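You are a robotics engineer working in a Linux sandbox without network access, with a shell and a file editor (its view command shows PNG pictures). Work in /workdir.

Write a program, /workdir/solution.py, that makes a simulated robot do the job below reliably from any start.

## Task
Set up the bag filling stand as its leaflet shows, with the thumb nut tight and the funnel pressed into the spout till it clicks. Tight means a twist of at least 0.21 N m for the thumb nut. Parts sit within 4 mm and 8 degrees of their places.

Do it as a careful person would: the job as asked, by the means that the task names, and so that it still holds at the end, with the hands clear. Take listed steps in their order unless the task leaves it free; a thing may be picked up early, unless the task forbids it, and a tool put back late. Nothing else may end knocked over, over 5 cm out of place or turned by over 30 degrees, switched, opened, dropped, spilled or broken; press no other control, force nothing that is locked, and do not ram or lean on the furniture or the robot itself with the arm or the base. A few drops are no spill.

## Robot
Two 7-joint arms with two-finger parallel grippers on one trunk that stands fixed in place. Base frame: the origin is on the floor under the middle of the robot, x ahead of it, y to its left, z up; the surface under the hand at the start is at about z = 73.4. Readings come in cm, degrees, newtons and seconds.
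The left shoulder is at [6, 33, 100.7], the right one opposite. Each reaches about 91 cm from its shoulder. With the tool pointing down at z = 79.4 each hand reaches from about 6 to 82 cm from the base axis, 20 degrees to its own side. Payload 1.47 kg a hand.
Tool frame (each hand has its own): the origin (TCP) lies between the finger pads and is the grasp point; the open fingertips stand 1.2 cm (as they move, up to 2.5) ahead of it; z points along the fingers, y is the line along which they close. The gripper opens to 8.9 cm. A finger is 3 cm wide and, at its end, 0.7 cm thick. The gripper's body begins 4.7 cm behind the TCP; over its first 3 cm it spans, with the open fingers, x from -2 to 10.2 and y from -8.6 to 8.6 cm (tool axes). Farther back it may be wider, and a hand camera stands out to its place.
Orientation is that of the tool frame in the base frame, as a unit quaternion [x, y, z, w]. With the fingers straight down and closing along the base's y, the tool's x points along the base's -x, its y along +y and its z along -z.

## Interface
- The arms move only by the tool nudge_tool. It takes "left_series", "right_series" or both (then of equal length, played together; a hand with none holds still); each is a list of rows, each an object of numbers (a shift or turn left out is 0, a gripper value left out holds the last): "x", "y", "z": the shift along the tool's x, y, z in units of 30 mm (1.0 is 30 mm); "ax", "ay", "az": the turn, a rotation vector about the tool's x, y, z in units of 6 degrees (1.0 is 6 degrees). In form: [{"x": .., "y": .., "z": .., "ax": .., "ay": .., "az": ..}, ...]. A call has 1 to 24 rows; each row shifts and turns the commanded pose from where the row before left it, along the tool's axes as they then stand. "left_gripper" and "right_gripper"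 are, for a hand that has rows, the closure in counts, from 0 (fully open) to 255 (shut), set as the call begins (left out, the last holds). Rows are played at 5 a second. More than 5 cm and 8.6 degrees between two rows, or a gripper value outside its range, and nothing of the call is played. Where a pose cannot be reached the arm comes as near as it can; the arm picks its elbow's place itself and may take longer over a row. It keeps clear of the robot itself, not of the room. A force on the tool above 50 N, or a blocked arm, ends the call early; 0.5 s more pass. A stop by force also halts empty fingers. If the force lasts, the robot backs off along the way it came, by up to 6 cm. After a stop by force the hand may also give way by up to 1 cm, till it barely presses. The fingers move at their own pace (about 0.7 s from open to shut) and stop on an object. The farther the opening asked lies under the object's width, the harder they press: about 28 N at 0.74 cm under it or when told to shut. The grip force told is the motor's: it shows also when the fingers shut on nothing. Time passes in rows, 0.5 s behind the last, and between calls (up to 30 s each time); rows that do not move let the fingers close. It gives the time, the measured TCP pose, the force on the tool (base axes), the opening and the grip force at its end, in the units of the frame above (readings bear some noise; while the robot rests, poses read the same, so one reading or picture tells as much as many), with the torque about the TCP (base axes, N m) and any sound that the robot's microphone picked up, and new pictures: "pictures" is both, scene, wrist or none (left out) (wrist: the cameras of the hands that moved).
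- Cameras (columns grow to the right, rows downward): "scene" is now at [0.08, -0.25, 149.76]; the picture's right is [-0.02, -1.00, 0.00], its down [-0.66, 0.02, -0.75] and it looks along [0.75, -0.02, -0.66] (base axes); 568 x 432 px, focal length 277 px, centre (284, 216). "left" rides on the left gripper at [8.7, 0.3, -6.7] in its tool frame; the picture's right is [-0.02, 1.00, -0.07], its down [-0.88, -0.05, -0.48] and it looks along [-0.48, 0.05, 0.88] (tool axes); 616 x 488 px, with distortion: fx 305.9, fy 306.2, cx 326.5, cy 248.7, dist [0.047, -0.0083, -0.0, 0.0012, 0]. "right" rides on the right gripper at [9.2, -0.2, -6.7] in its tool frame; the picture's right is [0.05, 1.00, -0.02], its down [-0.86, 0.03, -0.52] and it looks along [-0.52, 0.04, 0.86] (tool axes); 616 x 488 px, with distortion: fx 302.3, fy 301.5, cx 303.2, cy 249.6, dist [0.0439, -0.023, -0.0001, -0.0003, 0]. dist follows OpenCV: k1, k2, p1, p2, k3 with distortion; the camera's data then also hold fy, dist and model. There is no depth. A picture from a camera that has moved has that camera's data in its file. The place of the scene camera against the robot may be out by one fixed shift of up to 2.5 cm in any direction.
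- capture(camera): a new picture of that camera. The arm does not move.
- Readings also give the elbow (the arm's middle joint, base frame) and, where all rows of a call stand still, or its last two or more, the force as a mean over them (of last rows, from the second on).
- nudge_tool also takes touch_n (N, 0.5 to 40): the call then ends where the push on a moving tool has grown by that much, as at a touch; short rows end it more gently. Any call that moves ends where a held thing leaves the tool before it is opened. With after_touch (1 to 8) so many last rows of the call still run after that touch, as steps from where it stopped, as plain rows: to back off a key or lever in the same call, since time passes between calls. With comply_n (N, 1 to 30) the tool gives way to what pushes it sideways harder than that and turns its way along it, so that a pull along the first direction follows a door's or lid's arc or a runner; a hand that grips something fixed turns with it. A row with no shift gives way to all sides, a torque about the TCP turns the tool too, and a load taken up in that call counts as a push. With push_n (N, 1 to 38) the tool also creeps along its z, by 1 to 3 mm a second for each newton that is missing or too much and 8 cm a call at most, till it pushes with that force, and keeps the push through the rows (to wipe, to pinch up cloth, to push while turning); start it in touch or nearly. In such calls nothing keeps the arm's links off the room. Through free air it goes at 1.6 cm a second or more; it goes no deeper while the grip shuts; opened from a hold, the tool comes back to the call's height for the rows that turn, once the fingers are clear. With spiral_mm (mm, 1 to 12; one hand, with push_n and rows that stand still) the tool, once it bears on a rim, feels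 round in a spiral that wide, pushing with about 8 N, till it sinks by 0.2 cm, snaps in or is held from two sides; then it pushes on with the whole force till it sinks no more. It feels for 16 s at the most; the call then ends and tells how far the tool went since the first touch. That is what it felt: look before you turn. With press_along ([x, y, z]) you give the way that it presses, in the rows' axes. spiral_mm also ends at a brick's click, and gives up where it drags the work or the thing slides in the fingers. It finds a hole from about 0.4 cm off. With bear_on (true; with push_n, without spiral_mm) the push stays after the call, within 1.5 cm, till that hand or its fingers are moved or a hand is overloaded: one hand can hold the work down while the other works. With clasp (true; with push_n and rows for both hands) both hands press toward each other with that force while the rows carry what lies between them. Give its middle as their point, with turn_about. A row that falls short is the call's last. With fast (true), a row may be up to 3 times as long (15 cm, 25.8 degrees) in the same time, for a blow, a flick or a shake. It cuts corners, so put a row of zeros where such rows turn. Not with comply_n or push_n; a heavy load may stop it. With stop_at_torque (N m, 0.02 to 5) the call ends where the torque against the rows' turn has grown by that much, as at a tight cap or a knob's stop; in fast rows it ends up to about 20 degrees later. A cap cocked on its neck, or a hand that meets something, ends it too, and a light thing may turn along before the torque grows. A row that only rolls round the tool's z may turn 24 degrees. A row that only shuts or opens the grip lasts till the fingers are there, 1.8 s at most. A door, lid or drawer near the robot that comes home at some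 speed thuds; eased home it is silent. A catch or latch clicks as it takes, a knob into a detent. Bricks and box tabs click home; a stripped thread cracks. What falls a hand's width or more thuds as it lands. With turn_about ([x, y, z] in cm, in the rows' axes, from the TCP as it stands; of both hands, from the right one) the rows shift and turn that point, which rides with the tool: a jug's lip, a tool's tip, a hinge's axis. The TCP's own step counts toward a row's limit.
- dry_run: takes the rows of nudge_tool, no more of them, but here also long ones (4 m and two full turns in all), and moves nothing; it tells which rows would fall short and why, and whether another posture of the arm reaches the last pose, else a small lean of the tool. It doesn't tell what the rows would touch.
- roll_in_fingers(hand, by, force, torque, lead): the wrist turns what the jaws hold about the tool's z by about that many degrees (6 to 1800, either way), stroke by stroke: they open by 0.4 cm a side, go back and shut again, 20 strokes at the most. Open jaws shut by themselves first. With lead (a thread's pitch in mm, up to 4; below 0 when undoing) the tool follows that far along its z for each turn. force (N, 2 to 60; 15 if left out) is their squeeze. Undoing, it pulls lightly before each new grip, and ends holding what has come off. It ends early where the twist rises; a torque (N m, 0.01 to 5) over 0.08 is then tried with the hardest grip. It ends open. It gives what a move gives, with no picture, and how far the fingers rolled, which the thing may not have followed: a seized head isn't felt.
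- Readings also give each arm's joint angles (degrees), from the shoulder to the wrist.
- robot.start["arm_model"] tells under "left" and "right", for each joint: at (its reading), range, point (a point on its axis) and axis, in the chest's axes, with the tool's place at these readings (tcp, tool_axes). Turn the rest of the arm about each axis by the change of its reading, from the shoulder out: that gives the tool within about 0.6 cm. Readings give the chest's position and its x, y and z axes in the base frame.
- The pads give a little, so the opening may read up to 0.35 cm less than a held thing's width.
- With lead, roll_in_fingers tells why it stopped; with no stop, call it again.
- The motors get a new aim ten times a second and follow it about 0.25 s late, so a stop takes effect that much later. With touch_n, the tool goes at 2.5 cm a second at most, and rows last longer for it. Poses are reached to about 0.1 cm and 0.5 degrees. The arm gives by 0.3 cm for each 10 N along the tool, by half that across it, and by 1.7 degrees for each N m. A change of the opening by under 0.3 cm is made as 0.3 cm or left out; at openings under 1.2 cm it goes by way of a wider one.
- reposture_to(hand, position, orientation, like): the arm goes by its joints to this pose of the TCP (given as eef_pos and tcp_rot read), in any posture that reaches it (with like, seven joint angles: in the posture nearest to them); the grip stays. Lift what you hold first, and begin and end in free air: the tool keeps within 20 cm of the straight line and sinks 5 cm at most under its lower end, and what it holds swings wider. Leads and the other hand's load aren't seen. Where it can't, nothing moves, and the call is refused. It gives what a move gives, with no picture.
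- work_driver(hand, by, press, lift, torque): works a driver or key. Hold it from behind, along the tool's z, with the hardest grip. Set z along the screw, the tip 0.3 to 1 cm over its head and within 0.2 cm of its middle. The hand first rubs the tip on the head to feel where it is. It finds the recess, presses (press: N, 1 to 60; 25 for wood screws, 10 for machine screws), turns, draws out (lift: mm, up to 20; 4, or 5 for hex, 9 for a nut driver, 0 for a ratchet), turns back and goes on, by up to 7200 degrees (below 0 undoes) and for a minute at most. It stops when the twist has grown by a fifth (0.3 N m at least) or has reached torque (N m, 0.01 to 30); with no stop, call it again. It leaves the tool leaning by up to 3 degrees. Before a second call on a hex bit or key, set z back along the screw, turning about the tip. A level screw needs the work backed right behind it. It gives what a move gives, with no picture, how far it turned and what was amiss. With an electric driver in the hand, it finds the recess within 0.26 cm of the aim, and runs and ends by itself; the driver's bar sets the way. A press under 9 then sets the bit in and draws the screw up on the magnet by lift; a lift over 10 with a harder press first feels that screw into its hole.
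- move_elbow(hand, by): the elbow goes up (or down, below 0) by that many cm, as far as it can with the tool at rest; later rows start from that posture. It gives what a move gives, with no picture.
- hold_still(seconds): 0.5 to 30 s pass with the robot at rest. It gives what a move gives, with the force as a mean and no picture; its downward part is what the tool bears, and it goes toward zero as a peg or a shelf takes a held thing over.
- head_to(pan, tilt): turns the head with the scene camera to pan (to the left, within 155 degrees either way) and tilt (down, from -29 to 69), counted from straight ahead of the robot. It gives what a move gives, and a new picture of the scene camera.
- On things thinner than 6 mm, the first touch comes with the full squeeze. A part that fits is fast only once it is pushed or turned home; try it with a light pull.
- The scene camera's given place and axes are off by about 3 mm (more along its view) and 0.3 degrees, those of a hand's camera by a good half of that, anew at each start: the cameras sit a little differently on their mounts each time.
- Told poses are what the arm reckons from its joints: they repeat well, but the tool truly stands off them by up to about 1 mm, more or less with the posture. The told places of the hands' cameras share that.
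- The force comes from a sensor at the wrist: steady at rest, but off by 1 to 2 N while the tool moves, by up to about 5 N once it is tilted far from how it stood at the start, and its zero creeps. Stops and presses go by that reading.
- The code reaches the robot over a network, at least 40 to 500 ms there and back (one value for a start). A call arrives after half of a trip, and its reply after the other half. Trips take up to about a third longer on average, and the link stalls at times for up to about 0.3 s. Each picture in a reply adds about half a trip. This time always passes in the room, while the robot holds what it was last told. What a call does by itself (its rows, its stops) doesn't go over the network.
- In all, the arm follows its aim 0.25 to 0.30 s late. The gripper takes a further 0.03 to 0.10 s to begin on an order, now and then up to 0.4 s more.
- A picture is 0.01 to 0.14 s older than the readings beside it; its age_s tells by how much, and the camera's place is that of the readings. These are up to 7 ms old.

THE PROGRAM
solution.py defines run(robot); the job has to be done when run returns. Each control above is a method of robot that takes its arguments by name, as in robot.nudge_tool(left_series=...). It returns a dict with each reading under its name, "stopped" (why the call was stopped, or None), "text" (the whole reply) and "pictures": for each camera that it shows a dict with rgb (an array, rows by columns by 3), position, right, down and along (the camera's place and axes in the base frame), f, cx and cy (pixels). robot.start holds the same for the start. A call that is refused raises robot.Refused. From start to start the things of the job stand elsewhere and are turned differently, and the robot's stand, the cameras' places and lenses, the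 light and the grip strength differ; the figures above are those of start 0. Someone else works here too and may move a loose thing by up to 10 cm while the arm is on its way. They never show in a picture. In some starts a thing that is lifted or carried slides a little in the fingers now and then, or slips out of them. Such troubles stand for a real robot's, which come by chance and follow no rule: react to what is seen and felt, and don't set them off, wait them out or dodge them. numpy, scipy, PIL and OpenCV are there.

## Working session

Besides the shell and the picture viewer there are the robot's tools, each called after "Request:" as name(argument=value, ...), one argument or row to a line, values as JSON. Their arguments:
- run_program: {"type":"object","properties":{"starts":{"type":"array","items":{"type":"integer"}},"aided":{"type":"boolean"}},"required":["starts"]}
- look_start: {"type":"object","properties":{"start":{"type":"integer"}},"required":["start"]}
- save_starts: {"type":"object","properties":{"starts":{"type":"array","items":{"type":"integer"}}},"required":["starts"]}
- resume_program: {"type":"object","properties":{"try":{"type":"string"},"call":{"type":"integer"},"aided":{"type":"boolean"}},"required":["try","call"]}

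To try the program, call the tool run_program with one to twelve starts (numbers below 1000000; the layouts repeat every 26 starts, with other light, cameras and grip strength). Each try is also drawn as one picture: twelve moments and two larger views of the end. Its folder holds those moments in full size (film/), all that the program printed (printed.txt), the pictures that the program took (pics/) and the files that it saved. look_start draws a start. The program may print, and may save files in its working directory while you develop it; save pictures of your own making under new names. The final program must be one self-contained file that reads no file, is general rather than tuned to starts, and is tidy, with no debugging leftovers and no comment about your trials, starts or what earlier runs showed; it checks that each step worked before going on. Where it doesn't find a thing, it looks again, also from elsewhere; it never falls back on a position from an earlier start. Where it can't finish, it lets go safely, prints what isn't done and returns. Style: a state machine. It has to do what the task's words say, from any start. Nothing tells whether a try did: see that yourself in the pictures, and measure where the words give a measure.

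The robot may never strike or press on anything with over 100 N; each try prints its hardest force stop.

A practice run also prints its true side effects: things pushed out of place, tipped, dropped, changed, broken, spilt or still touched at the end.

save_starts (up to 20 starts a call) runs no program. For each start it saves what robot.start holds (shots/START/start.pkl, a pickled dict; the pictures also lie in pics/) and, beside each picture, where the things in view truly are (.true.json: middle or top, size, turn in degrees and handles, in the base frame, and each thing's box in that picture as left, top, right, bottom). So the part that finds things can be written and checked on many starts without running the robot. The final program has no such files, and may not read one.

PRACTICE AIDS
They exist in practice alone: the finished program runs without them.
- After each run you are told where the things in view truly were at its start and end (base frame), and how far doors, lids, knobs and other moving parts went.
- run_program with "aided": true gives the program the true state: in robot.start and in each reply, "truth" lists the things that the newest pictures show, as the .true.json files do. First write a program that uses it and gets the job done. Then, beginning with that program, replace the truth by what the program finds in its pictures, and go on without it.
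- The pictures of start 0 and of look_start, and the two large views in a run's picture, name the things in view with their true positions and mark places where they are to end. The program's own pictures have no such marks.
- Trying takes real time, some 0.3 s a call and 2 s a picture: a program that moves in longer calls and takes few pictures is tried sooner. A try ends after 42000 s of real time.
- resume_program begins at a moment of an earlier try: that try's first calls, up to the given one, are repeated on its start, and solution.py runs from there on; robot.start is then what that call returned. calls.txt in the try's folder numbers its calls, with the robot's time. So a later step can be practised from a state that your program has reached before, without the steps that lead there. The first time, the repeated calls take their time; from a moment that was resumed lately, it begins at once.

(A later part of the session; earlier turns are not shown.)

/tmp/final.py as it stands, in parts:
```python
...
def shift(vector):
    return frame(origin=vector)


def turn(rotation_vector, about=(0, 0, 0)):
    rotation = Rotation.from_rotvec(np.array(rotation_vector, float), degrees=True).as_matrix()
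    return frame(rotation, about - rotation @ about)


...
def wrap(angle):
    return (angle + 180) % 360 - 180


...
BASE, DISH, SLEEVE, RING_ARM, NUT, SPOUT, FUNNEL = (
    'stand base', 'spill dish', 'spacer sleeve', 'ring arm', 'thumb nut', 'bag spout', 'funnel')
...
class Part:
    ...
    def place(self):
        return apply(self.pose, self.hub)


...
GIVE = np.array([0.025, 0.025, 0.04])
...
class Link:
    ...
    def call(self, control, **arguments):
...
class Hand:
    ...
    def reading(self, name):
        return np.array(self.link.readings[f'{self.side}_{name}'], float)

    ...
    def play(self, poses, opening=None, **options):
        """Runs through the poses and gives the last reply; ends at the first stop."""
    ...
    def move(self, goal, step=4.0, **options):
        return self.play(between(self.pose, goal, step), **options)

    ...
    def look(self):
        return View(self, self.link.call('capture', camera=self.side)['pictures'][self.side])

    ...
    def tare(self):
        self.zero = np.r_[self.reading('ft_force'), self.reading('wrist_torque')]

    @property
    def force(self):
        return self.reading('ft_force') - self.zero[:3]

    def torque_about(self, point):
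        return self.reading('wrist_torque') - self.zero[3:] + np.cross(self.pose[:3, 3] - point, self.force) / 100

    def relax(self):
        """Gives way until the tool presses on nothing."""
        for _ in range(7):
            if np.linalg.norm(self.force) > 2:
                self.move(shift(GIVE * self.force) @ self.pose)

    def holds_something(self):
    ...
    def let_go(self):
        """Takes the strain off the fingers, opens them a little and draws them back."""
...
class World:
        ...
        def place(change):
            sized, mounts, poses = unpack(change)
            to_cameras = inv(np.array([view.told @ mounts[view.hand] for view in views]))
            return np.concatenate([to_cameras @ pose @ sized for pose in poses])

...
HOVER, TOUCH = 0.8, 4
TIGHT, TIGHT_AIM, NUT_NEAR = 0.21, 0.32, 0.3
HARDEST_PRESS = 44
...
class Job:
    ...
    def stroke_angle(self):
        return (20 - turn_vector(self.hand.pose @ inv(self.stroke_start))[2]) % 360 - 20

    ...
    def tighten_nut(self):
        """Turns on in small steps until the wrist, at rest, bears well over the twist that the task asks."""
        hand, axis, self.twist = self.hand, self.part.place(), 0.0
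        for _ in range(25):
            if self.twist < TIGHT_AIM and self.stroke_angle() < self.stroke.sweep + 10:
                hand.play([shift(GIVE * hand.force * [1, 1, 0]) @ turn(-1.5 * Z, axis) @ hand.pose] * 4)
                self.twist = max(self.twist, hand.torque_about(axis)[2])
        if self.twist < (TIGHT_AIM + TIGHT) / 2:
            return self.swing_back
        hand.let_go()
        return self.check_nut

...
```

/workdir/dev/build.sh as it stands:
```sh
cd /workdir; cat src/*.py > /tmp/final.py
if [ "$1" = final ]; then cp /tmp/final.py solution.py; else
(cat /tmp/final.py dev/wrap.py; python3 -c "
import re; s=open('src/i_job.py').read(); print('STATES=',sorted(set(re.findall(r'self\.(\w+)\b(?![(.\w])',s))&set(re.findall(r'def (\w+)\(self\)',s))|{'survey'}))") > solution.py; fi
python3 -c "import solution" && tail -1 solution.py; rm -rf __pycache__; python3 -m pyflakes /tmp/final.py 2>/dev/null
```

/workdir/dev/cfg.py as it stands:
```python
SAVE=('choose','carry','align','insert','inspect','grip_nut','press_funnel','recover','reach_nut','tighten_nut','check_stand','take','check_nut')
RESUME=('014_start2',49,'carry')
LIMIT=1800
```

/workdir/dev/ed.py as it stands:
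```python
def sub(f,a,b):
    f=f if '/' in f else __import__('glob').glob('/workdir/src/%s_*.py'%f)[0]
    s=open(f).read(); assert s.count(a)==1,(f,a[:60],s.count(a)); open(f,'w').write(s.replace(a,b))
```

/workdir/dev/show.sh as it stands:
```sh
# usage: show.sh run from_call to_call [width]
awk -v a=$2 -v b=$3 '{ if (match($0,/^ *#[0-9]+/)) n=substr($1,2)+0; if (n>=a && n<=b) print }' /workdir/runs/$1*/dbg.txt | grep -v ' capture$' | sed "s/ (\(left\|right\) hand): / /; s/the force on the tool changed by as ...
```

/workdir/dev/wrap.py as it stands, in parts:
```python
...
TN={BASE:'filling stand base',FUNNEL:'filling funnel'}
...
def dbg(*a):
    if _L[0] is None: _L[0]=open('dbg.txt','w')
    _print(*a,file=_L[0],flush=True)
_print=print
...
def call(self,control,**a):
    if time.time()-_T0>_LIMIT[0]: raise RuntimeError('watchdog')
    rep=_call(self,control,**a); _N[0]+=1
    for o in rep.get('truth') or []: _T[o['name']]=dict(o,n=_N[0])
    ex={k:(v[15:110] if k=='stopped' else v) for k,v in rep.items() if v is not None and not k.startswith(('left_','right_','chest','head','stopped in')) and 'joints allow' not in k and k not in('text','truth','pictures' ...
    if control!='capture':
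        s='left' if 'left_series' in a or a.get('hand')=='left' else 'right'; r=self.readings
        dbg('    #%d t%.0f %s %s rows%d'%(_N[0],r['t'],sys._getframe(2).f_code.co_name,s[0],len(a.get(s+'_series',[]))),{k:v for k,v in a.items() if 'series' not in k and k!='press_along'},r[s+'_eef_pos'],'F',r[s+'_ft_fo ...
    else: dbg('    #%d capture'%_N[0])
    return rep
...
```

View /workdir/runs/017_start3/film.png

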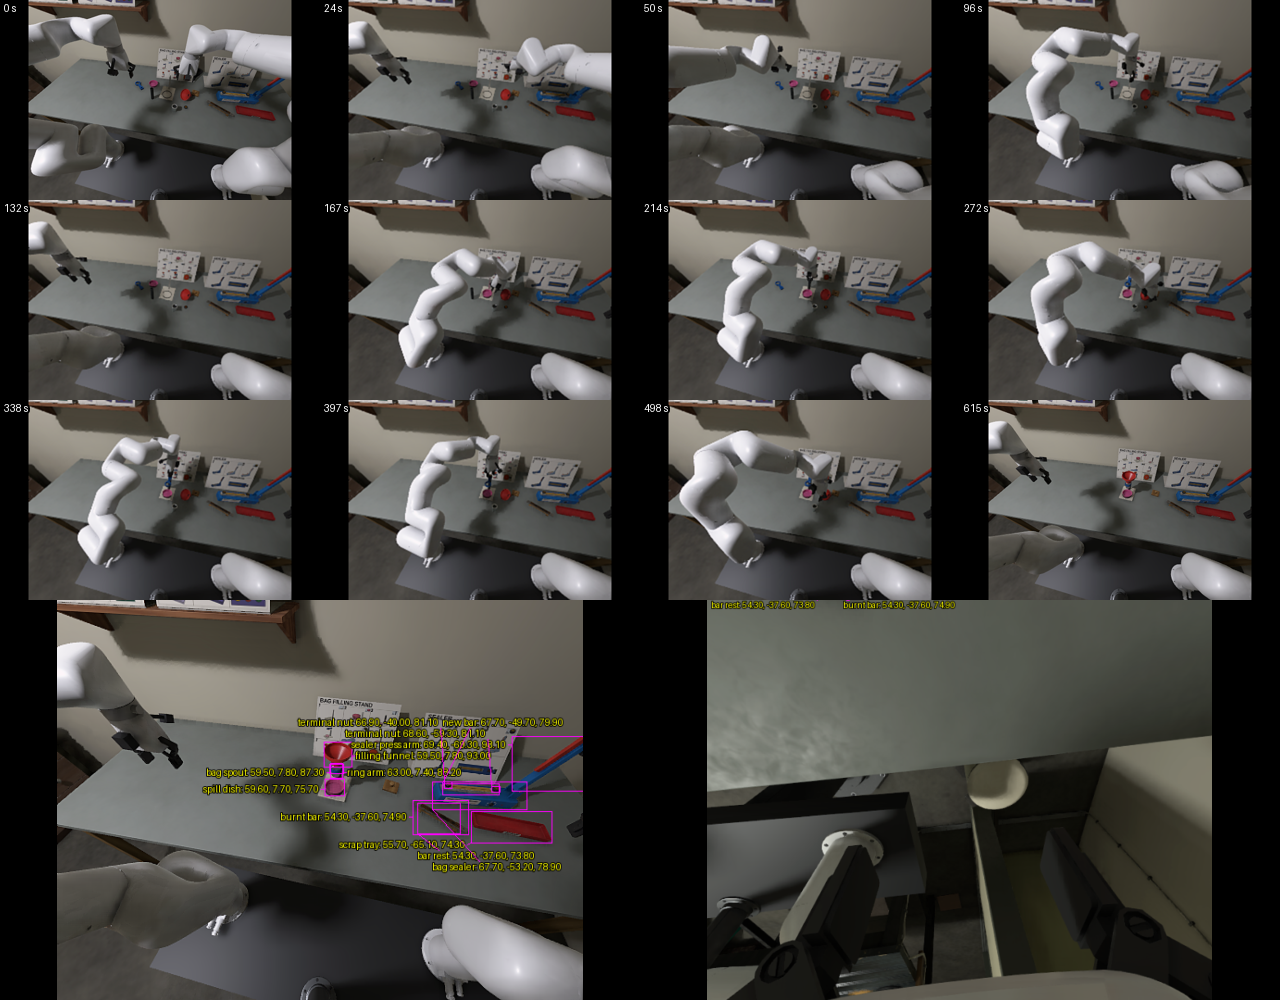

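```bash
cd /workdir && grep -v '^ *#' runs/017_start3/dbg.txt | grep -v 'STATE \(turn_nut\|swing\|grip_nut\)' | cut -c1-150 | head -150
```

```text
STATE survey call 0 real 0
  locate_base True stand base like 0.50 stand base err [ 0.05 -0.02  0.29] tilt 0.0/0 yaw -94.7/-95.0 8.2s
  calibrate None stand base like 0.66 stand base err [ 0.04  0.08 -0.01] tilt 0.0/0 yaw -94.4/-95.0 0.6s scale 1.004 table 73.30
  locate True spill dish like 0.79 spill dish err [-0.01  0.02  0.03] tilt 0.0/0 3.5s
  locate True spacer sleeve like 0.71 spacer sleeve err [-0.04 -0.01  0.06] tilt 0.0/0 5.1s
  locate True ring arm like 0.67 ring arm err [-0.11 -0.03  0.05] tilt 0.0/0 yaw 137.0/137.0 4.5s
  locate True thumb nut like 0.72 thumb nut err [0.09 0.03 0.  ] tilt 0.0/0 4.0s
  locate True bag spout like 0.63 bag spout err [0.04 0.04 0.03] tilt 0.0/0 12.1s
  locate True funnel like 0.66 funnel err [-0.01  0.16  0.12] tilt 59.0/59 9.3s
  calibrate None stand base like 0.65 stand base err [0.03 0.08 0.04] tilt 0.0/0 yaw -94.4/-95.0 2.5s scale 1.005 table 73.33
>> The stand base is found.
STATE choose call 44 real 141
  plan spill dish 3.3 left pitch 15 yaw/lean -44.8490148821236 [ 10.63 -10.58   0.  ]  1.0s
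STATE approach call 44 real 142
  track True spill dish like 0.70 spill dish err [ 0.02 -0.02  0.07] tilt 0.0/0 0.1s
  track True spill dish like 0.75 spill dish err [-0.03 -0.04  0.07] tilt 0.0/0 0.1s
STATE take call 51 real 155
STATE carry call 55 real 162
  held 0.52 d [-0.05  0.05  0.07] [-2.05 -0.53 -0.37] spill dish err [ 0.03  0.21 -0.08] tilt 2.2/2 0.2s
STATE align call 57 real 169
  held 0.61 d [0.02 0.07 0.02] [ 0.3   0.26 -0.06] spill dish err [-0.04 -0.04  0.05] tilt 0.4/1 0.1s
  track_stand True stand base like 0.64 stand base err [ 0.   -0.01  0.04] tilt 0.0/0 yaw -94.6/-95.0 0.0s
  held 0.64 d [ 0.01  0.03 -0.02] [ 0.01  0.25 -0.01] spill dish err [-0.07  0.06  0.03] tilt 0.2/1 0.1s
  track_stand True stand base like 0.63 stand base err [ 0.01 -0.08  0.04] tilt 0.0/0 yaw -94.5/-95.0 0.0s
STATE insert call 60 real 175
STATE inspect call 63 real 180
  track_stand True stand base like 0.68 stand base err [0.02 0.01 0.04] tilt 0.0/0 yaw -94.4/-95.0 0.1s
  seated True spill dish like 0.75 spill dish err [-0.02  0.02  0.15] tilt 0.3/0 0.1s offset [ 0.04 -0.06  0.08]
>> The spill dish is in its place.
STATE choose call 66 real 185
  plan spacer sleeve 1.7 left pitch 10 yaw/lean -12.856092730986735 [-2.23 -9.75  0.  ]  0.1s
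STATE approach call 66 real 185
  track True spacer sleeve like 0.75 spacer sleeve err [-0.02  0.02  0.1 ] tilt 0.0/0 0.0s
  track True spacer sleeve like 0.71 spacer sleeve err [-0.   -0.02  0.1 ] tilt 0.0/0 0.0s
STATE take call 70 real 192
STATE carry call 73 real 197
  held 0.62 d [-0.02 -0.    0.02] [-0.54  0.16 -0.11] spacer sleeve err [ 0.   -0.03  0.14] tilt 0.3/0 0.1s
STATE align call 75 real 202
  held 0.58 d [-0.01  0.    0.  ] [ 0.06 -0.01  0.01] spacer sleeve err [-0.01 -0.07  0.02] tilt 0.3/0 0.1s
  track_stand True stand base like 0.64 stand base err [0.01 0.07 0.04] tilt 0.0/0 yaw -94.5/-95.0 0.1s
  held 0.58 d [-0.   -0.    0.01] [-0.01  0.03 -0.  ] spacer sleeve err [-0.04 -0.03  0.1 ] tilt 0.2/0 0.1s
  track_stand True stand base like 0.68 stand base err [0.01 0.05 0.04] tilt 0.0/0 yaw -94.5/-95.0 0.1s
STATE insert call 79 real 209
STATE inspect call 88 real 234
  track_stand True stand base like 0.62 stand base err [ 0.01 -0.    0.04] tilt 0.0/0 yaw -94.4/-95.0 0.1s
  seated True spacer sleeve like 0.68 spacer sleeve err [-0.07  0.05  0.05] tilt 0.2/0 0.1s offset [ 0.01 -0.01  0.04]
>> The spacer sleeve is in its place.
STATE choose call 91 real 239
  plan ring arm 2.4 left pitch 10 yaw/lean -132.91323034121558 [-7.32  6.81  0.  ]  0.0s
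STATE approach call 91 real 239
  track True ring arm like 0.69 ring arm err [-0.06 -0.05  0.09] tilt 0.0/0 yaw 137.0/137.0 0.1s
  track True ring arm like 0.63 ring arm err [-0.03 -0.04  0.09] tilt 0.0/0 yaw 137.0/137.0 0.1s
STATE take call 95 real 246
STATE carry call 99 real 253
  held 0.58 d [ 0.01 -0.01  0.04] [ 0.12 -0.36 -0.32] ring arm err [-0.03  0.02  0.09] tilt 0.4/0 yaw 137.3/137.0 0.2s
STATE align call 101 real 260
  held 0.60 d [-0.01 -0.01 -0.01] [-0.12  0.04  0.  ] ring arm err [-0.07 -0.11  0.14] tilt 0.3/0 yaw -94.4/-95.0 0.1s
  track_stand True stand base like 0.59 stand base err [0.04 0.03 0.04] tilt 0.0/0 yaw -94.5/-95.0 0.1s
  held 0.62 d [-0. -0. -0.] [-0.19  0.01 -0.08] ring arm err [-0.09 -0.01  0.05] tilt 0.3/1 yaw -94.5/-95.0 0.1s
  track_stand True stand base like 0.58 stand base err [-0.    0.02  0.04] tilt 0.0/0 yaw -94.5/-95.0 0.1s
STATE insert call 104 real 265
  held 0.58 d [ 0.01 -0.01 -0.02] [-0.09  0.13 -0.08] ring arm err [-0.05  0.02  0.04] tilt 0.5/1 yaw -94.4/-95.0 0.1s
  track_stand True stand base like 0.61 stand base err [-0.01  0.04  0.04] tilt 0.0/0 yaw -94.4/-95.0 0.1s
STATE inspect call 109 real 280
  track_stand True stand base like 0.69 stand base err [0.05 0.02 0.04] tilt 0.0/0 yaw -94.5/-95.0 0.2s
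  seated True ring arm like 0.68 ring arm err [ 0.04 -0.02  0.09] tilt 5.7/6 yaw -94.5/-95.0 0.1s offset [0.03 0.04 0.21]
>> The ring arm is in its place.
STATE choose call 112 real 284
  plan thumb nut 2.9 left pitch 10 yaw/lean -49.374643816125186 [-7.59 -6.51  0.  ]  0.4s
STATE approach call 112 real 285
  track True thumb nut like 0.65 thumb nut err [-0.05  0.03  0.04] tilt 0.0/0 0.0s
  track True thumb nut like 0.67 thumb nut err [-0.06  0.02  0.04] tilt 0.0/0 0.0s
STATE take call 116 real 290
STATE carry call 120 real 297
  held 0.75 d [ 0.03 -0.01  0.04] [-0.1   0.27 -0.11] thumb nut err [-0.04  0.02  0.05] tilt 0.2/0 0.1s
STATE align call 122 real 302
  held 0.75 d [-0.02 -0.    0.02] [ 0.16 -0.31 -0.08] thumb nut err [-0.03  0.06  0.12] tilt 0.2/0 0.1s
  track_stand True stand base like 0.56 stand base err [0.05 0.05 0.04] tilt 0.0/0 yaw -94.6/-95.0 0.1s
  held 0.77 d [-0.01  0.    0.01] [ 0.05 -0.3  -0.09] thumb nut err [-0.16  0.02  0.05] tilt 0.6/0 0.1s
  track_stand True stand base like 0.53 stand base err [0.04 0.02 0.04] tilt 0.0/0 yaw -94.5/-95.0 0.1s
STATE insert call 128 real 312
  held 0.79 d [-0.01 -0.    0.01] [ 0.09 -0.27 -0.07] thumb nut err [-0.15  0.    0.03] tilt 0.4/0 0.1s
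  track_stand True stand base like 0.55 stand base err [0.04 0.05 0.04] tilt 0.0/0 yaw -94.6/-95.0 0.1s
STATE inspect call 133 real 327
  track_stand True stand base like 0.71 stand base err [0.04 0.03 0.04] tilt 0.0/0 yaw -94.4/-95.0 0.2s
  seated True thumb nut like 0.82 thumb nut err [-0.06 -0.02  0.11] tilt 0.7/0 0.1s offset [-0.03 -0.02 -0.09]
>> The thumb nut is in its place.
STATE choose call 136 real 332
STATE reach_nut call 136 real 332
  track_stand True stand base like 0.57 stand base err [0.02 0.02 0.04] tilt 0.0/0 yaw -94.4/-95.0 0.1s
  track_nut True thumb nut like 0.69 thumb nut err [-0.05 -0.01  0.12] tilt 0.0/0 0.1s gap 0.89
  track_stand True stand base like 0.57 stand base err [0.02 0.01 0.04] tilt 0.0/0 yaw -94.3/-95.0 0.1s
  track_nut True thumb nut like 0.68 thumb nut err [-0.06 -0.02  0.12] tilt 0.0/0 0.1s gap 0.78
  track_stand True stand base like 0.56 stand base err [ 0.02 -0.02  0.04] tilt 0.0/0 yaw -94.3/-95.0 0.1s
  track_nut True thumb nut like 0.68 thumb nut err [-0.05 -0.05  0.13] tilt 0.0/0 0.1s gap 0.70
  track_stand True stand base like 0.56 stand base err [ 0.02 -0.01  0.04] tilt 0.0/0 yaw -94.4/-95.0 0.1s
  track_nut True thumb nut like 0.69 thumb nut err [-0.05 -0.04  0.16] tilt 0.0/0 0.1s gap 0.62
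  track_stand True stand base like 0.60 stand base err [0.02 0.04 0.04] tilt 0.0/0 yaw -94.4/-95.0 0.1s
  track_nut True thumb nut like 0.69 thumb nut err [-0.06 -0.    0.07] tilt 0.0/0 0.1s gap 0.53
  track_stand True stand base like 0.55 stand base err [-0.01 -0.02  0.04] tilt 0.0/0 yaw -94.4/-95.0 0.1s
  track_nut True thumb nut like 0.69 thumb nut err [-0.08 -0.06  0.09] tilt 0.0/0 0.1s gap 0.45
  track_stand True stand base like 0.57 stand base err [ 0.02 -0.04  0.04] tilt 0.0/0 yaw -94.3/-95.0 0.1s
  track_nut True thumb nut like 0.70 thumb nut err [-0.04 -0.06  0.09] tilt 0.0/0 0.1s gap 0.36
  track_stand True stand base like 0.58 stand base err [0.01 0.   0.04] tilt 0.0/0 yaw -94.4/-94.0 0.1s
  track_nut True thumb nut like 0.70 thumb nut err [-0.05 -0.04  0.11] tilt 0.0/0 0.2s gap 0.27
  track_stand True stand base like 0.39 stand base err [ 0.   -0.18  0.04] tilt 0.0/0 yaw -92.7/-94.0 0.1s
  track_nut True thumb nut like 0.70 thumb nut err [-0.05 -0.05  0.03] tilt 0.0/0 0.2s gap 0.20
STATE tighten_nut call 192 real 513
STATE check_nut call 213 real 597
  track_stand True stand base like 0.49 stand base err [0.04 0.04 0.04] tilt 0.0/0 yaw -95.5/-96.0 0.2s
  seated True ring arm like 0.63 ring arm err [-0.03  0.06 -0.01] tilt 1.3/0 yaw -95.2/-96.0 0.1s offset [ 0.    0.05 -0.12]
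  track_stand True stand base like 0.49 stand base err [0.04 0.03 0.04] tilt 0.0/0 yaw -95.4/-96.0 0.2s
  track_nut True thumb nut like 0.74 thumb nut err [-0.04  0.03  0.07] tilt 0.0/0 0.3s gap 0.13
>> The thumb nut is tight at 0.32 N m.
STATE choose call 216 real 603
  plan bag spout 2.3 left pitch 0 yaw/lean -43.800407609822685 [ 0. -0.  0.]  0.3s
STATE approach call 216 real 604
  track True bag spout like 0.61 bag spout err [-0.02  0.02  0.08] tilt 0.0/0 0.0s
  track True bag spout like 0.62 bag spout err [-0.    0.    0.08] tilt 0.0/0 0.0s
STATE take call 220 real 610
STATE carry call 224 real 619
  held 0.58 d [-0.06 -0.   -0.01] [-0.68 -0.13  0.01] bag spout err [-0.04  0.03  0.05] tilt 0.4/0 0.1s
STATE align call 226 real 626
  held 0.61 d [-0.02 -0.01 -0.05] [-0.18  0.27  0.  ] bag spout err [-0.03 -0.02  0.09] tilt 1.1/2 0.1s
  track_stand True stand base like 0.00 stand base err [0.03 0.06 0.04] tilt 0.0/0 yaw -95.6/-96.0 0.1s
  held 0.60 d [ 0. -0. -0.] [0.06 0.07 0.01] bag spout err [-0.01 -0.01  0.05] tilt 1.0/2 0.1s
  track_stand True stand base like 0.00 stand base err [0.03 0.08 0.04] tilt 0.0/0 yaw -95.6/-96.0 0.1s
STATE insert call 229 real 633
STATE inspect call 232 real 644
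  track_stand True stand base like 0.67 stand base err [0.02 0.06 0.04] tilt 0.0/0 yaw -95.5/-96.0 0.2s
  seated True bag spout like 0.67 bag spout err [-0.05  0.03  0.12] tilt 0.5/0 0.0s offset [ 0.18 -0.11 -0.01]
>> The bag spout is in its place.
STATE choose call 235 real 649
  plan funnel 2.3 left pitch 20 yaw/lean -72.77676990354226 [-31.67 -24.27   0.  ]  0.8s
STATE approach call 235 real 650
  track True funnel like 0.68 funnel err [-0.11  0.13  0.11] tilt 60.3/59 0.1s
  track True funnel like 0.56 funnel err [-0.27  0.15  0.16] tilt 59.0/59 0.1s
STATE take call 239 real 658
STATE carry call 244 real 666
  held 0.51 d [-0.22  0.02  0.44] [ 1.88  1.78 -0.61] funnel err [-0.12  0.08  0.08] tilt 61.5/61 0.2s
STATE align call 246 real 676
  held 0.58 d [-0.02 -0.01 -0.01] [-0.59  0.23  0.26] funnel err [-0.03  0.02  0.12] tilt 0.2/1 0.2s
  track_stand True stand base like 0.00 stand base err [0.09 0.02 0.04] tilt 0.0/0 yaw -95.4/-96.0 0.1s
  held 0.58 d [-0. -0. -0.] [-0.25  0.04  0.14] funnel err [-0.06 -0.01  0.09] tilt 0.5/2 0.2s
  track_stand True stand base like 0.00 stand base err [0.08 0.05 0.04] tilt 0.0/0 yaw -95.4/-96.0 0.1s
STATE insert call 250 real 684
STATE inspect call 253 real 693
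  track_stand True stand base like 0.09 stand base err [0.08 0.06 0.04] tilt 0.0/0 yaw -95.6/-96.0 0.2s
  seated True funnel like 0.65 funnel err [-0.09 -0.09  0.23] tilt 1.1/0 0.1s offset [-0.12 -0.08  0.31]
>> The funnel is in its place.
```

```bash
cd /workdir && sh dev/show.sh 017 80 86 230; sh dev/show.sh 017 105 107 260; sh dev/show.sh 017 129 131 260; sh dev/show.sh 017 183 213 170 | grep '^#'; sh dev/show.sh 017 257 279 170
```

```text
#80 t202 move l rows24 {'touch_n': 4} [67.45 7.26 96.64] F [0.4 -0.1 -0.7] T [-0.05 0.02 -0.01] w 2.57 27.8 
#81 t208 move l rows24 {'touch_n': 4} [67.46 7.26 89.77] F [1.4 -2.7 0.3] T [-0.02 0.04 0.0] w 2.57 27.9 
#82 t211 move l rows9 {'touch_n': 4} [67.46 7.26 87.18] F [0.5 -2.4 2.2] T [0.05 0.06 0.01] w 2.57 28.1 
#83 t212 move l rows1 {} [67.46 7.26 87.18] F [-0.7 -0.9 1.8] T [-0.03 0.0 -0.02] w 2.57 27.9 
#84 t214 move l rows1 {} [67.43 7.24 87.18] F [2.7 -1.6 -0.2] T [0.01 -0.03 0.0] w 2.57 27.6 
#85 t215 move l rows1 {} [67.43 7.24 87.19] F [1.8 -1.6 -1.8] T [-0.01 0.0 0.0] w 2.57 29.1 
#86 t216 move l rows1 {} [67.47 7.15 87.26] F [0.3 0.0 -1.0] T [-0.01 0.04 0.0] w 2.57 27.7 
#105 t255 move l rows14 {'touch_n': 4} [67.41 7.26 91.68] F [0.0 0.1 -0.7] T [-0.03 0.06 -0.01] w 3.07 28.0 {'stopped': '11 TOUCH'}
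held 0.58 d [ 0.01 -0.01 -0.02] [-0.09  0.13 -0.08] ring arm err [-0.05  0.02  0.04] tilt 0.5/1 yaw -94.4/-95.0 0.1s
track_stand True stand base like 0.61 stand base err [-0.01  0.04  0.04] tilt 0.0/0 yaw -94.4/-95.0 0.1s
#107 t260 insert l rows3 {'push_n': 7 'spiral_mm': 3} [67.36 7.25 90.48] F [0.3 -0.7 0.0] T [-0.04 0.04 0.0] w 3.07 28.2 {'stopped': '3 it sank and bears again or is held from two sides' 'the left tool went since the first touch': [-0.07 -0.01 -1.21]}
#129 t298 move l rows6 {'touch_n': 4} [67.43 7.24 93.32] F [-0.3 -0.2 -0.2] T [0.0 0.02 0.0] w 2.94 28.2 {'stopped': '5 TOUCH'}
held 0.79 d [-0.01 -0.    0.01] [ 0.09 -0.27 -0.07] thumb nut err [-0.15  0.    0.03] tilt 0.4/0 0.1s
track_stand True stand base like 0.55 stand base err [0.04 0.05 0.04] tilt 0.0/0 yaw -94.6/-95.0 0.1s
#131 t302 insert l rows3 {'push_n': 7 'spiral_mm': 3} [67.35 7.26 92.77] F [0.5 -0.3 0.0] T [-0.01 0.03 0.01] w 2.94 28.6 {'stopped': '3 it sank and bears again or is held from two sides' 'the left tool went since the first touch': [-0.1 0.01 -0.58]}
#183 t418 move l rows1 {} [67.56 7.16 92.06] F [0.3 -0.3 -0.2] T [0.05 0.06 0.0] w 4.96 0.1 
#184 t420 set_opening l rows1 {g: 255} [67.55 7.13 92.05] F [0.3 -0.3 0.0] T [0.05 0.03 -0.01] w 2.91 27.8 
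#185 t426 turn_nut l rows24 {'stop_at_torque': 0.15 'fast': False} [67.51 7.2 92.01] F [0.1 -0.2 2.3] T [0.03 0.0 0.03] w 2.91 28.0 
#186 t431 turn_nut l rows23 {'stop_at_torque': 0.15 'fast': False} [67.6 7.2 91.95] F [0.1 -0.4 2.6] T [0.01 -0.01 0.03] w 2.91 27.9 
#187 t433 set_opening l rows1 {g: 114} [67.58 7.2 91.84] F [0.2 0.1 -0.1] T [-0.02 0.03 0.0] w 4.96 0.1 
#188 t437 swing_back l rows14 {'fast': True} [67.49 7.15 91.97] F [0.2 -0.3 -0.1] T [0.04 0.04 0.0] w 4.96 0.2 
#190 t440 set_opening l rows1 {g: 255} [67.54 7.17 91.98] F [2.7 -0.1 0.1] T [0.01 0.01 0.0] w 2.91 28.3 
#191 t446 turn_nut l rows24 {'stop_at_torque': 0.15 'fast': False} [67.52 7.18 91.94] F [3.8 -0.7 -0.4] T [-0.02 0.1 0.03] w 2.91 28.1 
#192 t449 turn_nut l rows23 {'stop_at_torque': 0.15 'fast': False} [67.55 7.19 91.93] F [0.2 0.5 0.5] T [0.15 -0.22 -0.12] w 2.91 27.9 {'stopped': '13 the torque grew by 
#193 t451 tighten_nut l rows4 {} [67.54 7.19 91.93] F [-1.1 0.2 0.4] T [0.13 -0.22 0.06] w 2.91 28.1 
#194 t453 tighten_nut l rows4 {} [67.54 7.19 91.93] F [2.0 -0.7 0.0] T [-0.11 0.15 0.14] w 2.91 27.9 
#195 t455 tighten_nut l rows4 {} [67.54 7.19 91.93] F [-1.5 0.7 1.1] T [0.07 -0.01 0.09] w 2.91 28.3 
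#196 t457 tighten_nut l rows4 {} [67.54 7.19 91.93] F [-1.6 1.0 1.6] T [-0.01 0.07 0.1] w 2.91 27.8 
#197 t459 tighten_nut l rows4 {} [67.54 7.2 91.93] F [4.1 -1.6 -0.3] T [0.0 0.05 0.12] w 2.91 28.1 
#198 t460 tighten_nut l rows4 {} [67.54 7.2 91.92] F [-0.6 -0.1 -0.3] T [0.05 -0.29 0.08] w 2.91 27.8 
#199 t462 tighten_nut l rows4 {} [67.54 7.2 91.91] F [1.6 -0.5 -0.3] T [-0.04 0.32 0.21] w 2.91 28.0 
#200 t464 tighten_nut l rows4 {} [67.54 7.2 91.91] F [0.9 -1.1 -0.2] T [0.0 -0.22 0.19] w 2.91 28.0 
#201 t466 tighten_nut l rows4 {} [67.55 7.2 91.9] F [-3.6 0.6 0.6] T [-0.02 0.14 0.24] w 2.91 28.2 
#202 t468 tighten_nut l rows4 {} [67.55 7.2 91.89] F [0.8 0.1 -0.3] T [-0.03 0.4 0.19] w 2.91 28.4 
#203 t470 tighten_nut l rows4 {} [67.54 7.2 91.89] F [-1.6 0.5 0.2] T [-0.17 -0.21 0.19] w 2.91 27.7 
#204 t472 tighten_nut l rows4 {} [67.53 7.19 91.89] F [1.1 -2.1 -0.2] T [-0.25 -0.22 0.28] w 2.91 27.8 
#205 t474 tighten_nut l rows4 {} [67.53 7.18 91.89] F [1.0 -2.4 -0.2] T [-0.11 -0.15 0.3] w 2.91 27.8 
#206 t476 tighten_nut l rows4 {} [67.53 7.17 91.89] F [-2.5 -0.3 -0.2] T [-0.08 -0.26 0.24] w 2.91 27.6 
#207 t477 tighten_nut l rows4 {} [67.52 7.15 91.89] F [1.7 -2.0 -0.1] T [0.07 0.31 0.22] w 2.94 28.1 
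#208 t479 tighten_nut l rows4 {} [67.52 7.14 91.89] F [-0.4 -0.6 0.0] T [0.16 0.4 0.24] w 2.94 27.9 
#209 t481 tighten_nut l rows4 {} [67.52 7.12 91.88] F [-1.9 -0.1 -0.1] T [-0.19 -0.33 0.23] w 2.94 27.7 
#210 t483 tighten_nut l rows4 {} [67.48 7.05 91.89] F [0.6 -0.2 -0.1] T [-0.13 -0.11 0.31] w 2.94 27.9 
#211 t485 tighten_nut l rows4 {} [67.45 7.01 91.89] F [-0.1 -2.0 0.9] T [-0.01 0.0 0.32] w 2.94 27.7 
#212 t486 set_opening l rows1 {g: 127} [67.45 7.09 91.93] F [0.1 -0.2 0.0] T [0.03 0.02 -0.01] w 4.43 0.0 
#213 t489 move l rows5 {} [67.41 7.08 96.97] F [-0.4 0.3 0.1] T [-0.05 -0.06 -0.01] w 4.43 0.0 
#257 t577 travel l rows5 {g: 226} [59.57 7.68 101.17] F [0.0 0.0 -0.4] T [0.0 0.0 -0.01] w 0.93 0.0  q [22 23  3 78  0 78 -4]
#258 t581 move l rows15 {'touch_n': 4} [59.65 7.67 94.95] F [0.3 0.0 0.4] T [0.05 0.06 0.0] w 0.93 0.0 {'stopped': '15 TOUCH'}
#259 t582 press_funnel l rows1 {} [59.61 7.65 94.93] F [1.0 0.4 2.8] T [0.02 0.03 0.0] w 0.93 0.0 
#260 t583 press_funnel l rows1 {} [59.64 7.64 94.91] F [-0.1 0.6 4.4] T [0.01 0.06 -0.02] w 0.93 0.0 
#261 t584 press_funnel l rows1 {} [59.66 7.63 94.9] F [-1.4 1.4 7.2] T [-0.01 0.08 -0.01] w 0.93 0.0 
#262 t586 press_funnel l rows1 {} [59.66 7.64 94.89] F [-0.3 0.7 9.2] T [-0.02 0.06 -0.01] w 0.93 0.0 
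#263 t587 press_funnel l rows1 {} [59.67 7.64 94.87] F [-1.1 1.1 11.8] T [-0.02 0.06 0.0] w 0.93 0.1 
#264 t588 press_funnel l rows1 {} [59.67 7.65 94.85] F [-1.3 0.3 14.4] T [-0.02 0.05 0.0] w 0.93 0.2 
#265 t589 press_funnel l rows1 {} [59.67 7.66 94.82] F [-0.8 0.6 16.4] T [-0.02 0.07 0.0] w 0.93 0.1 
#266 t591 press_funnel l rows1 {} [59.65 7.65 94.81] F [-1.4 1.0 17.8] T [0.0 0.11 0.0] w 0.93 0.1 
#267 t592 press_funnel l rows1 {} [59.65 7.64 94.79] F [-2.5 1.6 20.5] T [0.0 0.15 -0.01] w 0.93 0.0 
#268 t593 press_funnel l rows1 {} [59.6 7.65 94.68] F [-1.6 1.2 21.2] T [-0.02 0.11 -0.01] w 0.93 0.1 {'heard': 'snap'}
#269 t594 move l rows1 {} [59.6 7.65 94.68] F [2.3 -1.7 10.1] T [-0.07 -0.08 0.01] w 0.93 0.0 
#270 t596 move l rows1 {} [59.56 7.68 94.71] F [1.9 -0.6 6.2] T [-0.11 -0.12 0.01] w 0.87 0.1 
#271 t597 move l rows1 {} [59.47 7.76 94.75] F [1.3 0.1 3.2] T [-0.04 -0.05 0.01] w 0.93 0.1 
#272 t598 move l rows1 {} [59.47 7.8 94.77] F [1.3 -0.9 2.5] T [-0.05 -0.03 0.01] w 0.87 0.2 
#273 t600 move l rows1 {} [59.48 7.8 94.77] F [0.6 -0.2 1.3] T [-0.04 -0.02 0.0] w 0.87 0.1 
#274 t602 move l rows7 {} [59.53 7.74 100.78] F [-0.3 0.1 -0.2] T [-0.02 -0.04 -0.01] w 0.93 0.0 
>> The funnel has clicked into the spout.
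STATE choose call 274 real 751
STATE check_stand call 274 real 751
#275 t605 travel l rows6 {g: 0} [54.86 6.05 106.4] F [0.5 0.5 -0.3] T [-0.07 0.06 -0.02] w 8.87 0.1  q [26  5  5 98 -9 63 -5]
#277 t609 travel l rows12 {g: 0} [56.45 7.69 106.64] F [-0.1 0.1 -0.3] T [-0.03 -0.02 -0.01] w 8.87 0.0  q [27  5  1 97 -8 63 72]
track_stand True stand base like 0.54 stand base err [-0.04  0.08  0.04] tilt 0.0/0 yaw -95.7/-96.0 0.2s
seated True funnel like 0.64 funnel err [-0.06  0.05  0.15] tilt 0.9/0 0.1s offset [-0.18  0.13  0.13]
seated True spill dish like 0.68 spill dish err [0.05 0.04 0.16] tilt 0.9/0 0.0s offset [ 0.15 -0.07  0.08]
#279 t615 travel l rows17 {} [33.87 57.03 104.81] F [0.4 -0.4 0.0] T [0.05 0.05 0.0] w 8.87 0.1  q [ 12 -31 -41 124 -20  80 -21]
>> The bag filling stand is set up.
```

```bash
cd /workdir && cp dev/cfg.py dev/cfg0.py && cat >> dev/cfg.py <<'E'
RESUME=('017_start3',192,'tighten_nut')
LIMIT=700
def HOOK(job,state):
    h=job.hand; axis=job.part.place(); _print(h.link.call('hold_still',seconds=1)['text'])
    for i in range(30):
        h.play([shift(GIVE*(h.force-10*Z))@turn(-2*Z*(i>2),axis)@h.pose]*3); T=[h.torque_about(axis)]
        for k in range(2): h.link.call('hold_still',seconds=.5); T.append(h.torque_about(axis))
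        F=h.force; h.look(); dbg('X',i,'hand %.1f'%job.stroke_angle(),'nut',_T['thumb nut']['yaw'],'base',_T[TN[BASE]]['yaw'],'F',F,'Tz',np.array(T)[:,2],'Txy',np.linalg.norm(np.array(T)[:,:2],axis=1))
        if np.min(np.array(T)[:,2])>.42: break
    h.let_go(); h.look(); dbg('X nut',_T['thumb nut'])
    return True
E
sh dev/build.sh >/dev/null
```

```text
(no output)
```

Request:
resume_program(
  try="017_start3",
  call=192,
  aided=true,
)

```text
start 3: the program ran to its end; ended at 632 s after 131 calls; force stops 0; side effects: none; picture: runs/018_start3/film.png
truly, at the start (base frame, cm): spill dish middle [70.6, 23.5, 74.5], turned 179.0 degrees; spacer sleeve middle [53.5, 20.1, 79.7], turned -108.0 degrees; ring arm middle [66.1, 36.8, 74.0], turned 137.0 degrees; bag spout middle [44.8, -0.5, 76.4], turned -52.0 degrees; thumb nut middle [49.6, -10.0, 74.0], turned 30.0 degrees; filling funnel middle [61.4, -10.6, 76.4], turned 102.0 degrees; filling stand base middle [62.0, 7.6, 81.8], turned -95.0 degrees; funnel rest middle [67.7, -18.1, 74.7], turned -12.0 degrees; burnt bar middle [54.3, -37.6, 74.9], turned -119.0 degrees; bar rest middle [54.3, -37.6, 73.8], turned -119.0 degrees
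truly, at the end (base frame, cm): spill dish middle [59.7, 7.7, 75.7], turned -142.0 degrees; spacer sleeve middle [67.6, 7.1, 81.0], turned -102.0 degrees; ring arm middle [63.1, 7.6, 88.2], turned -96.0 degrees; bag spout middle [44.8, -0.5, 76.4], turned -52.0 degrees; thumb nut middle [67.6, 7.2, 89.7], turned 165.0 degrees; filling funnel middle [61.4, -10.6, 76.4], turned 102.0 degrees; sealer press arm middle [69.4, -69.3, 98.1], turned to 100.0 degrees (shut 0.0, open 100.0); scrap tray middle [55.7, -65.1, 74.3], turned -92.0 degrees; burnt bar middle [54.3, -37.6, 74.9], turned -119.0 degrees; bar rest middle [54.3, -37.6, 73.8], turned -119.0 degrees; terminal nut middle [68.6, -59.3, 81.1], turned -85.0 degrees; new bar middle [67.7, -49.7, 79.9], turned -85.0 degrees; terminal nut middle [66.9, -40.0, 81.1], turned -85.0 degrees; bag sealer middle [67.7, -53.2, 78.9], turned -85.0 degrees
truly, parts that move: sealer press arm turns from 0 (shut) to 100 (open) degrees: 100 at the start, 100 to 100 on the way, 100 at the end
t: 453.1
left_eef_pos: [67.54, 7.19, 91.93]
left_tcp_rot: [0.783, -0.622, -0.002, -0.003]
left_ft_force: [1.4, -0.6, -0.2]
left_mean force: [0.46, 0.02, 0.21]
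left_wrist_torque: [-0.06, 0.06, -0.04]
left_width: 2.91
left_grip_force: 27.8
left_joint angles: [14.4, 44.8, 14.8, 61.1, -11.1, 75.5, -49.0]
left_elbow: [29.1, 25.7, 117.91]
right_eef_pos: [33.93, -57.0, 104.49]
right_tcp_rot: [1.0, -0.001, -0.001, -0.001]
right_ft_force: [-0.5, 0.6, -0.2]
right_mean force: [-0.41, 0.63, -0.34]
right_wrist_torque: [-0.07, -0.04, -0.01]
right_width: 8.87
right_grip_force: 0.0
right_joint angles: [-10.3, -24.1, -25.1, 125.1, -10.1, 77.2, -31.0]
right_elbow: [-1.89, -33.8, 129.4]
chest position: [-0.02, 0.01, 100.7]
chest axes: [[1.0, 0.0, 0.0], [0.0, 1.0, 0.0], [0.0, 0.0, 1.0]]
head pan, tilt: [12.2, 52.6]
Not done: the bag spout is not in its place; the funnel is not in its place; the thumb nut is not tight; the funnel has not clicked.
```

```bash
cd /workdir; grep '^X' runs/018*/dbg.txt | cut -c1-250
```

```text
X 0 hand 175.0 nut -150.0 base -94.0 F [-3.2  1.6  5.6] Tz [-0.11 -0.03 -0.06] Txy [0.17 0.18 0.03]
X 1 hand 175.0 nut -150.0 base -94.0 F [-2.   1.6  6.5] Tz [-0.03 -0.05  0.03] Txy [0.06 0.21 0.17]
X 2 hand 175.0 nut -150.0 base -94.0 F [-0.5  0.3  7.5] Tz [ 0.03 -0.07 -0.02] Txy [0.25 0.01 0.1 ]
X 3 hand 176.6 nut -151.0 base -94.0 F [ 0.3 -0.3  8.2] Tz [0.11 0.1  0.07] Txy [0.2  0.11 0.1 ]
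X 4 hand 178.7 nut -153.0 base -94.0 F [-2.3  1.2  9.8] Tz [ 0.07  0.06 -0.03] Txy [0.25 0.25 0.11]
X 5 hand 180.7 nut -155.0 base -94.0 F [ 0.3 -0.2  7.4] Tz [0.17 0.05 0.07] Txy [0.2  0.25 0.14]
X 6 hand 182.6 nut -157.0 base -94.0 F [-2.9  1.6 11.1] Tz [ 0.14  0.11 -0.04] Txy [0.15 0.05 0.13]
X 7 hand 184.6 nut -158.0 base -94.0 F [ 1.6 -1.1  7.8] Tz [0.25 0.13 0.04] Txy [0.22 0.17 0.29]
X 8 hand 186.6 nut -160.0 base -94.0 F [2.1 0.3 8.7] Tz [0.17 0.16 0.13] Txy [0.28 0.33 0.35]
X 9 hand 188.5 nut -162.0 base -94.0 F [-2.  1.  9.] Tz [0.19 0.12 0.1 ] Txy [0.31 0.3  0.27]
X 10 hand 190.6 nut -164.0 base -94.0 F [ 2.2 -0.5  9.5] Tz [0.28 0.13 0.14] Txy [0.07 0.17 0.35]
X 11 hand 192.3 nut -165.0 base -94.0 F [-1.5  0.3  9.9] Tz [0.2  0.14 0.11] Txy [0.28 0.18 0.28]
X 12 hand 194.4 nut -167.0 base -95.0 F [-2.7  0.9 11.2] Tz [0.29 0.13 0.09] Txy [0.29 0.06 0.15]
X 13 hand 196.5 nut -168.0 base -95.0 F [ 2.9 -1.6  7.9] Tz [0.38 0.18 0.18] Txy [0.27 0.06 0.34]
X 14 hand 198.6 nut -170.0 base -95.0 F [-3.   1.3 11.5] Tz [0.38 0.14 0.14] Txy [0.25 0.28 0.08]
X 15 hand 200.4 nut -172.0 base -95.0 F [ 2.9 -2.1  6.4] Tz [0.35 0.19 0.1 ] Txy [0.3  0.19 0.28]
X 16 hand 202.6 nut -174.0 base -95.0 F [ 2.7 -0.5  8.2] Tz [0.34 0.16 0.17] Txy [0.35 0.15 0.18]
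X 17 hand 204.1 nut -175.0 base -95.0 F [0.  0.7 9.8] Tz [0.42 0.18 0.22] Txy [0.27 0.27 0.32]
X 18 hand 206.3 nut -177.0 base -95.0 F [-0.9  0.8 12.2] Tz [0.34 0.25 0.27] Txy [0.15 0.14 0.43]
X 19 hand 208.2 nut -179.0 base -95.0 F [ 1.4 -1.   9. ] Tz [0.26 0.28 0.24] Txy [0.21 0.69 0.64]
X 20 hand 210.2 nut 179.0 base -95.0 F [-1.2  0.2  8.8] Tz [0.34 0.28 0.28] Txy [0.35 0.2  0.39]
X 21 hand 212.0 nut 177.0 base -95.0 F [ 0.  -0.4 10. ] Tz [0.47 0.42 0.27] Txy [0.45 0.67 0.07]
X 22 hand 214.3 nut 175.0 base -95.0 F [-1.3  0.7 10.2] Tz [0.39 0.25 0.34] Txy [0.16 0.12 0.28]
X 23 hand 216.3 nut 174.0 base -95.0 F [-0.9 -0.3 10.9] Tz [0.42 0.39 0.34] Txy [0.04 0.42 0.16]
X 24 hand 218.3 nut 172.0 base -95.0 F [ 0.  -0.6  8.7] Tz [0.4  0.4  0.32] Txy [0.27 0.1  0.12]
X 25 hand 220.0 nut 170.0 base -95.0 F [ 0.1 -0.1 10.4] Tz [0.49 0.4  0.37] Txy [0.25 0.54 0.13]
X 26 hand 222.2 nut 169.0 base -95.0 F [-0.2  0.4 11.5] Tz [0.44 0.46 0.35] Txy [0.25 0.52 0.34]
X 27 hand 224.3 nut 167.0 base -95.0 F [ 0.1  0.2 10.5] Tz [0.48 0.4  0.39] Txy [0.41 0.17 0.31]
X 28 hand 226.3 nut 166.0 base -95.0 F [ 1.8 -1.9  8.1] Tz [0.49 0.42 0.34] Txy [0.16 0.15 0.04]
X 29 hand 228.2 nut 165.0 base -95.0 F [-0.6 -0.4 10.2] Tz [0.49 0.43 0.37] Txy [0.08 0.55 0.13]
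X nut {'name': 'thumb nut', 'centre': [67.6, 7.2, 89.7], 'size': [3.1, 2.9, 1.4], 'yaw': 165.0, 'tilt': 0, 'foot_top_z': [89.0, 90.4], 'n': 322}
```

```bash
cd /workdir && cp dev/cfg0.py dev/cfg.py && python3 - <<'E'
exec(open('dev/ed.py').read())
sub('i','''        """Turns on in small steps until the wrist, at rest, bears well over the twist that the task asks."""
        hand, axis, self.twist = self.hand, self.part.place(), 0.0
        for _ in range(25):
            if self.twist < TIGHT_AIM and self.stroke_angle() < self.stroke.sweep + 10:
                hand.play([shift(GIVE * hand.force * [1, 1, 0]) @ turn(-1.5 * Z, axis) @ hand.pose] * 4)
                self.twist = max(self.twist, hand.torque_about(axis)[2])
        if self.twist < (TIGHT_AIM + TIGHT) / 2:
            return self.swing_back
''','''        """Turns on in small steps, bearing down to keep the stand still, until the twist is well over the one asked."""
        hand, axis, twists = self.hand, self.part.place(), [0, 0]
        for _ in range(20):
            hand.play([shift(GIVE * (hand.force - BEAR_DOWN * Z)) @ turn(-2.5 * Z, axis) @ hand.pose] * 3)
            twists.append(hand.torque_about(axis)[2])
            self.twist = np.mean(twists[-3:])
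            if self.twist > TIGHT_AIM or self.stroke_angle() > self.stroke.sweep + 10:
                break
        if self.twist < TIGHT_AIM:
            hand.relax()
            return self.swing_back
''')
sub('i',"TIGHT, TIGHT_AIM, NUT_NEAR = 0.21, 0.32, 0.3","TIGHT_AIM, NUT_NEAR, BEAR_DOWN = 1.55 * 0.21, 0.3, 8")
sub('f','''        self.zero = np.r_[self.reading('ft_force'), self.reading('wrist_torque')]
''','''        self.zero = np.r_[self.force + self.zero[:3], self.reading('wrist_torque')]
''')
sub('f','''        return self.reading('ft_force') - self.zero[:3]
''','''        steady = self.link.readings.get(f'{self.side}_mean force') is not None
        return self.reading('mean force' if steady else 'ft_force') - self.zero[:3]
''')
sub('f','''                self.move(shift(GIVE * self.force) @ self.pose)
''','''                self.play([shift(GIVE * self.force) @ self.pose] * 4)
''')
sub('/workdir/dev/wrap.py',"'F',r[s+'_ft_force'],","'F',r.get(s+'_mean force') or r[s+'_ft_force'],")
open('dev/sum.sh','w').write('''# usage: sum.sh RUN : the notable lines of each try
for d in /workdir/runs/$1*; do echo "== $d $(grep STATE $d/dbg.txt | tail -1)"; awk '/^  plan/{printf "%s/%s %s%s; ", substr($0,8,index($0," pitch")-8), $0~/staged/?"S":"", "", ""} /STATE grip_nut/{n++} /spiral_mm/{s++} /heard/{h=h" "substr($1,2)":"substr($0,index($0,"heard")+8,12)} END{print "\\n strokes",n,"spirals",s,h}' $d/dbg.txt | sed 's/spill //;s/spacer //;s/thumb //;s/bag //;s/left/L/g;s/right/R/g'; grep -n 'False\\b.*like\\|Setback\\|fell short\\|Error' $d/dbg.txt | head -${2:-8} | cut -c1-200; done
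''')
E
sh dev/build.sh >/dev/null; sh dev/sum.sh 017
```

```text
== /workdir/runs/017_start3 STATE check_stand call 274 real 751
dish 3.3 L/ ; sleeve 1.7 L/ ; ring arm 2.4 L/ ; nut 2.9 L/ ; spout 2.3 L/ ; funnel 2.3 L/ ; 
 strokes 9 spirals 2  268:'snap'}
```

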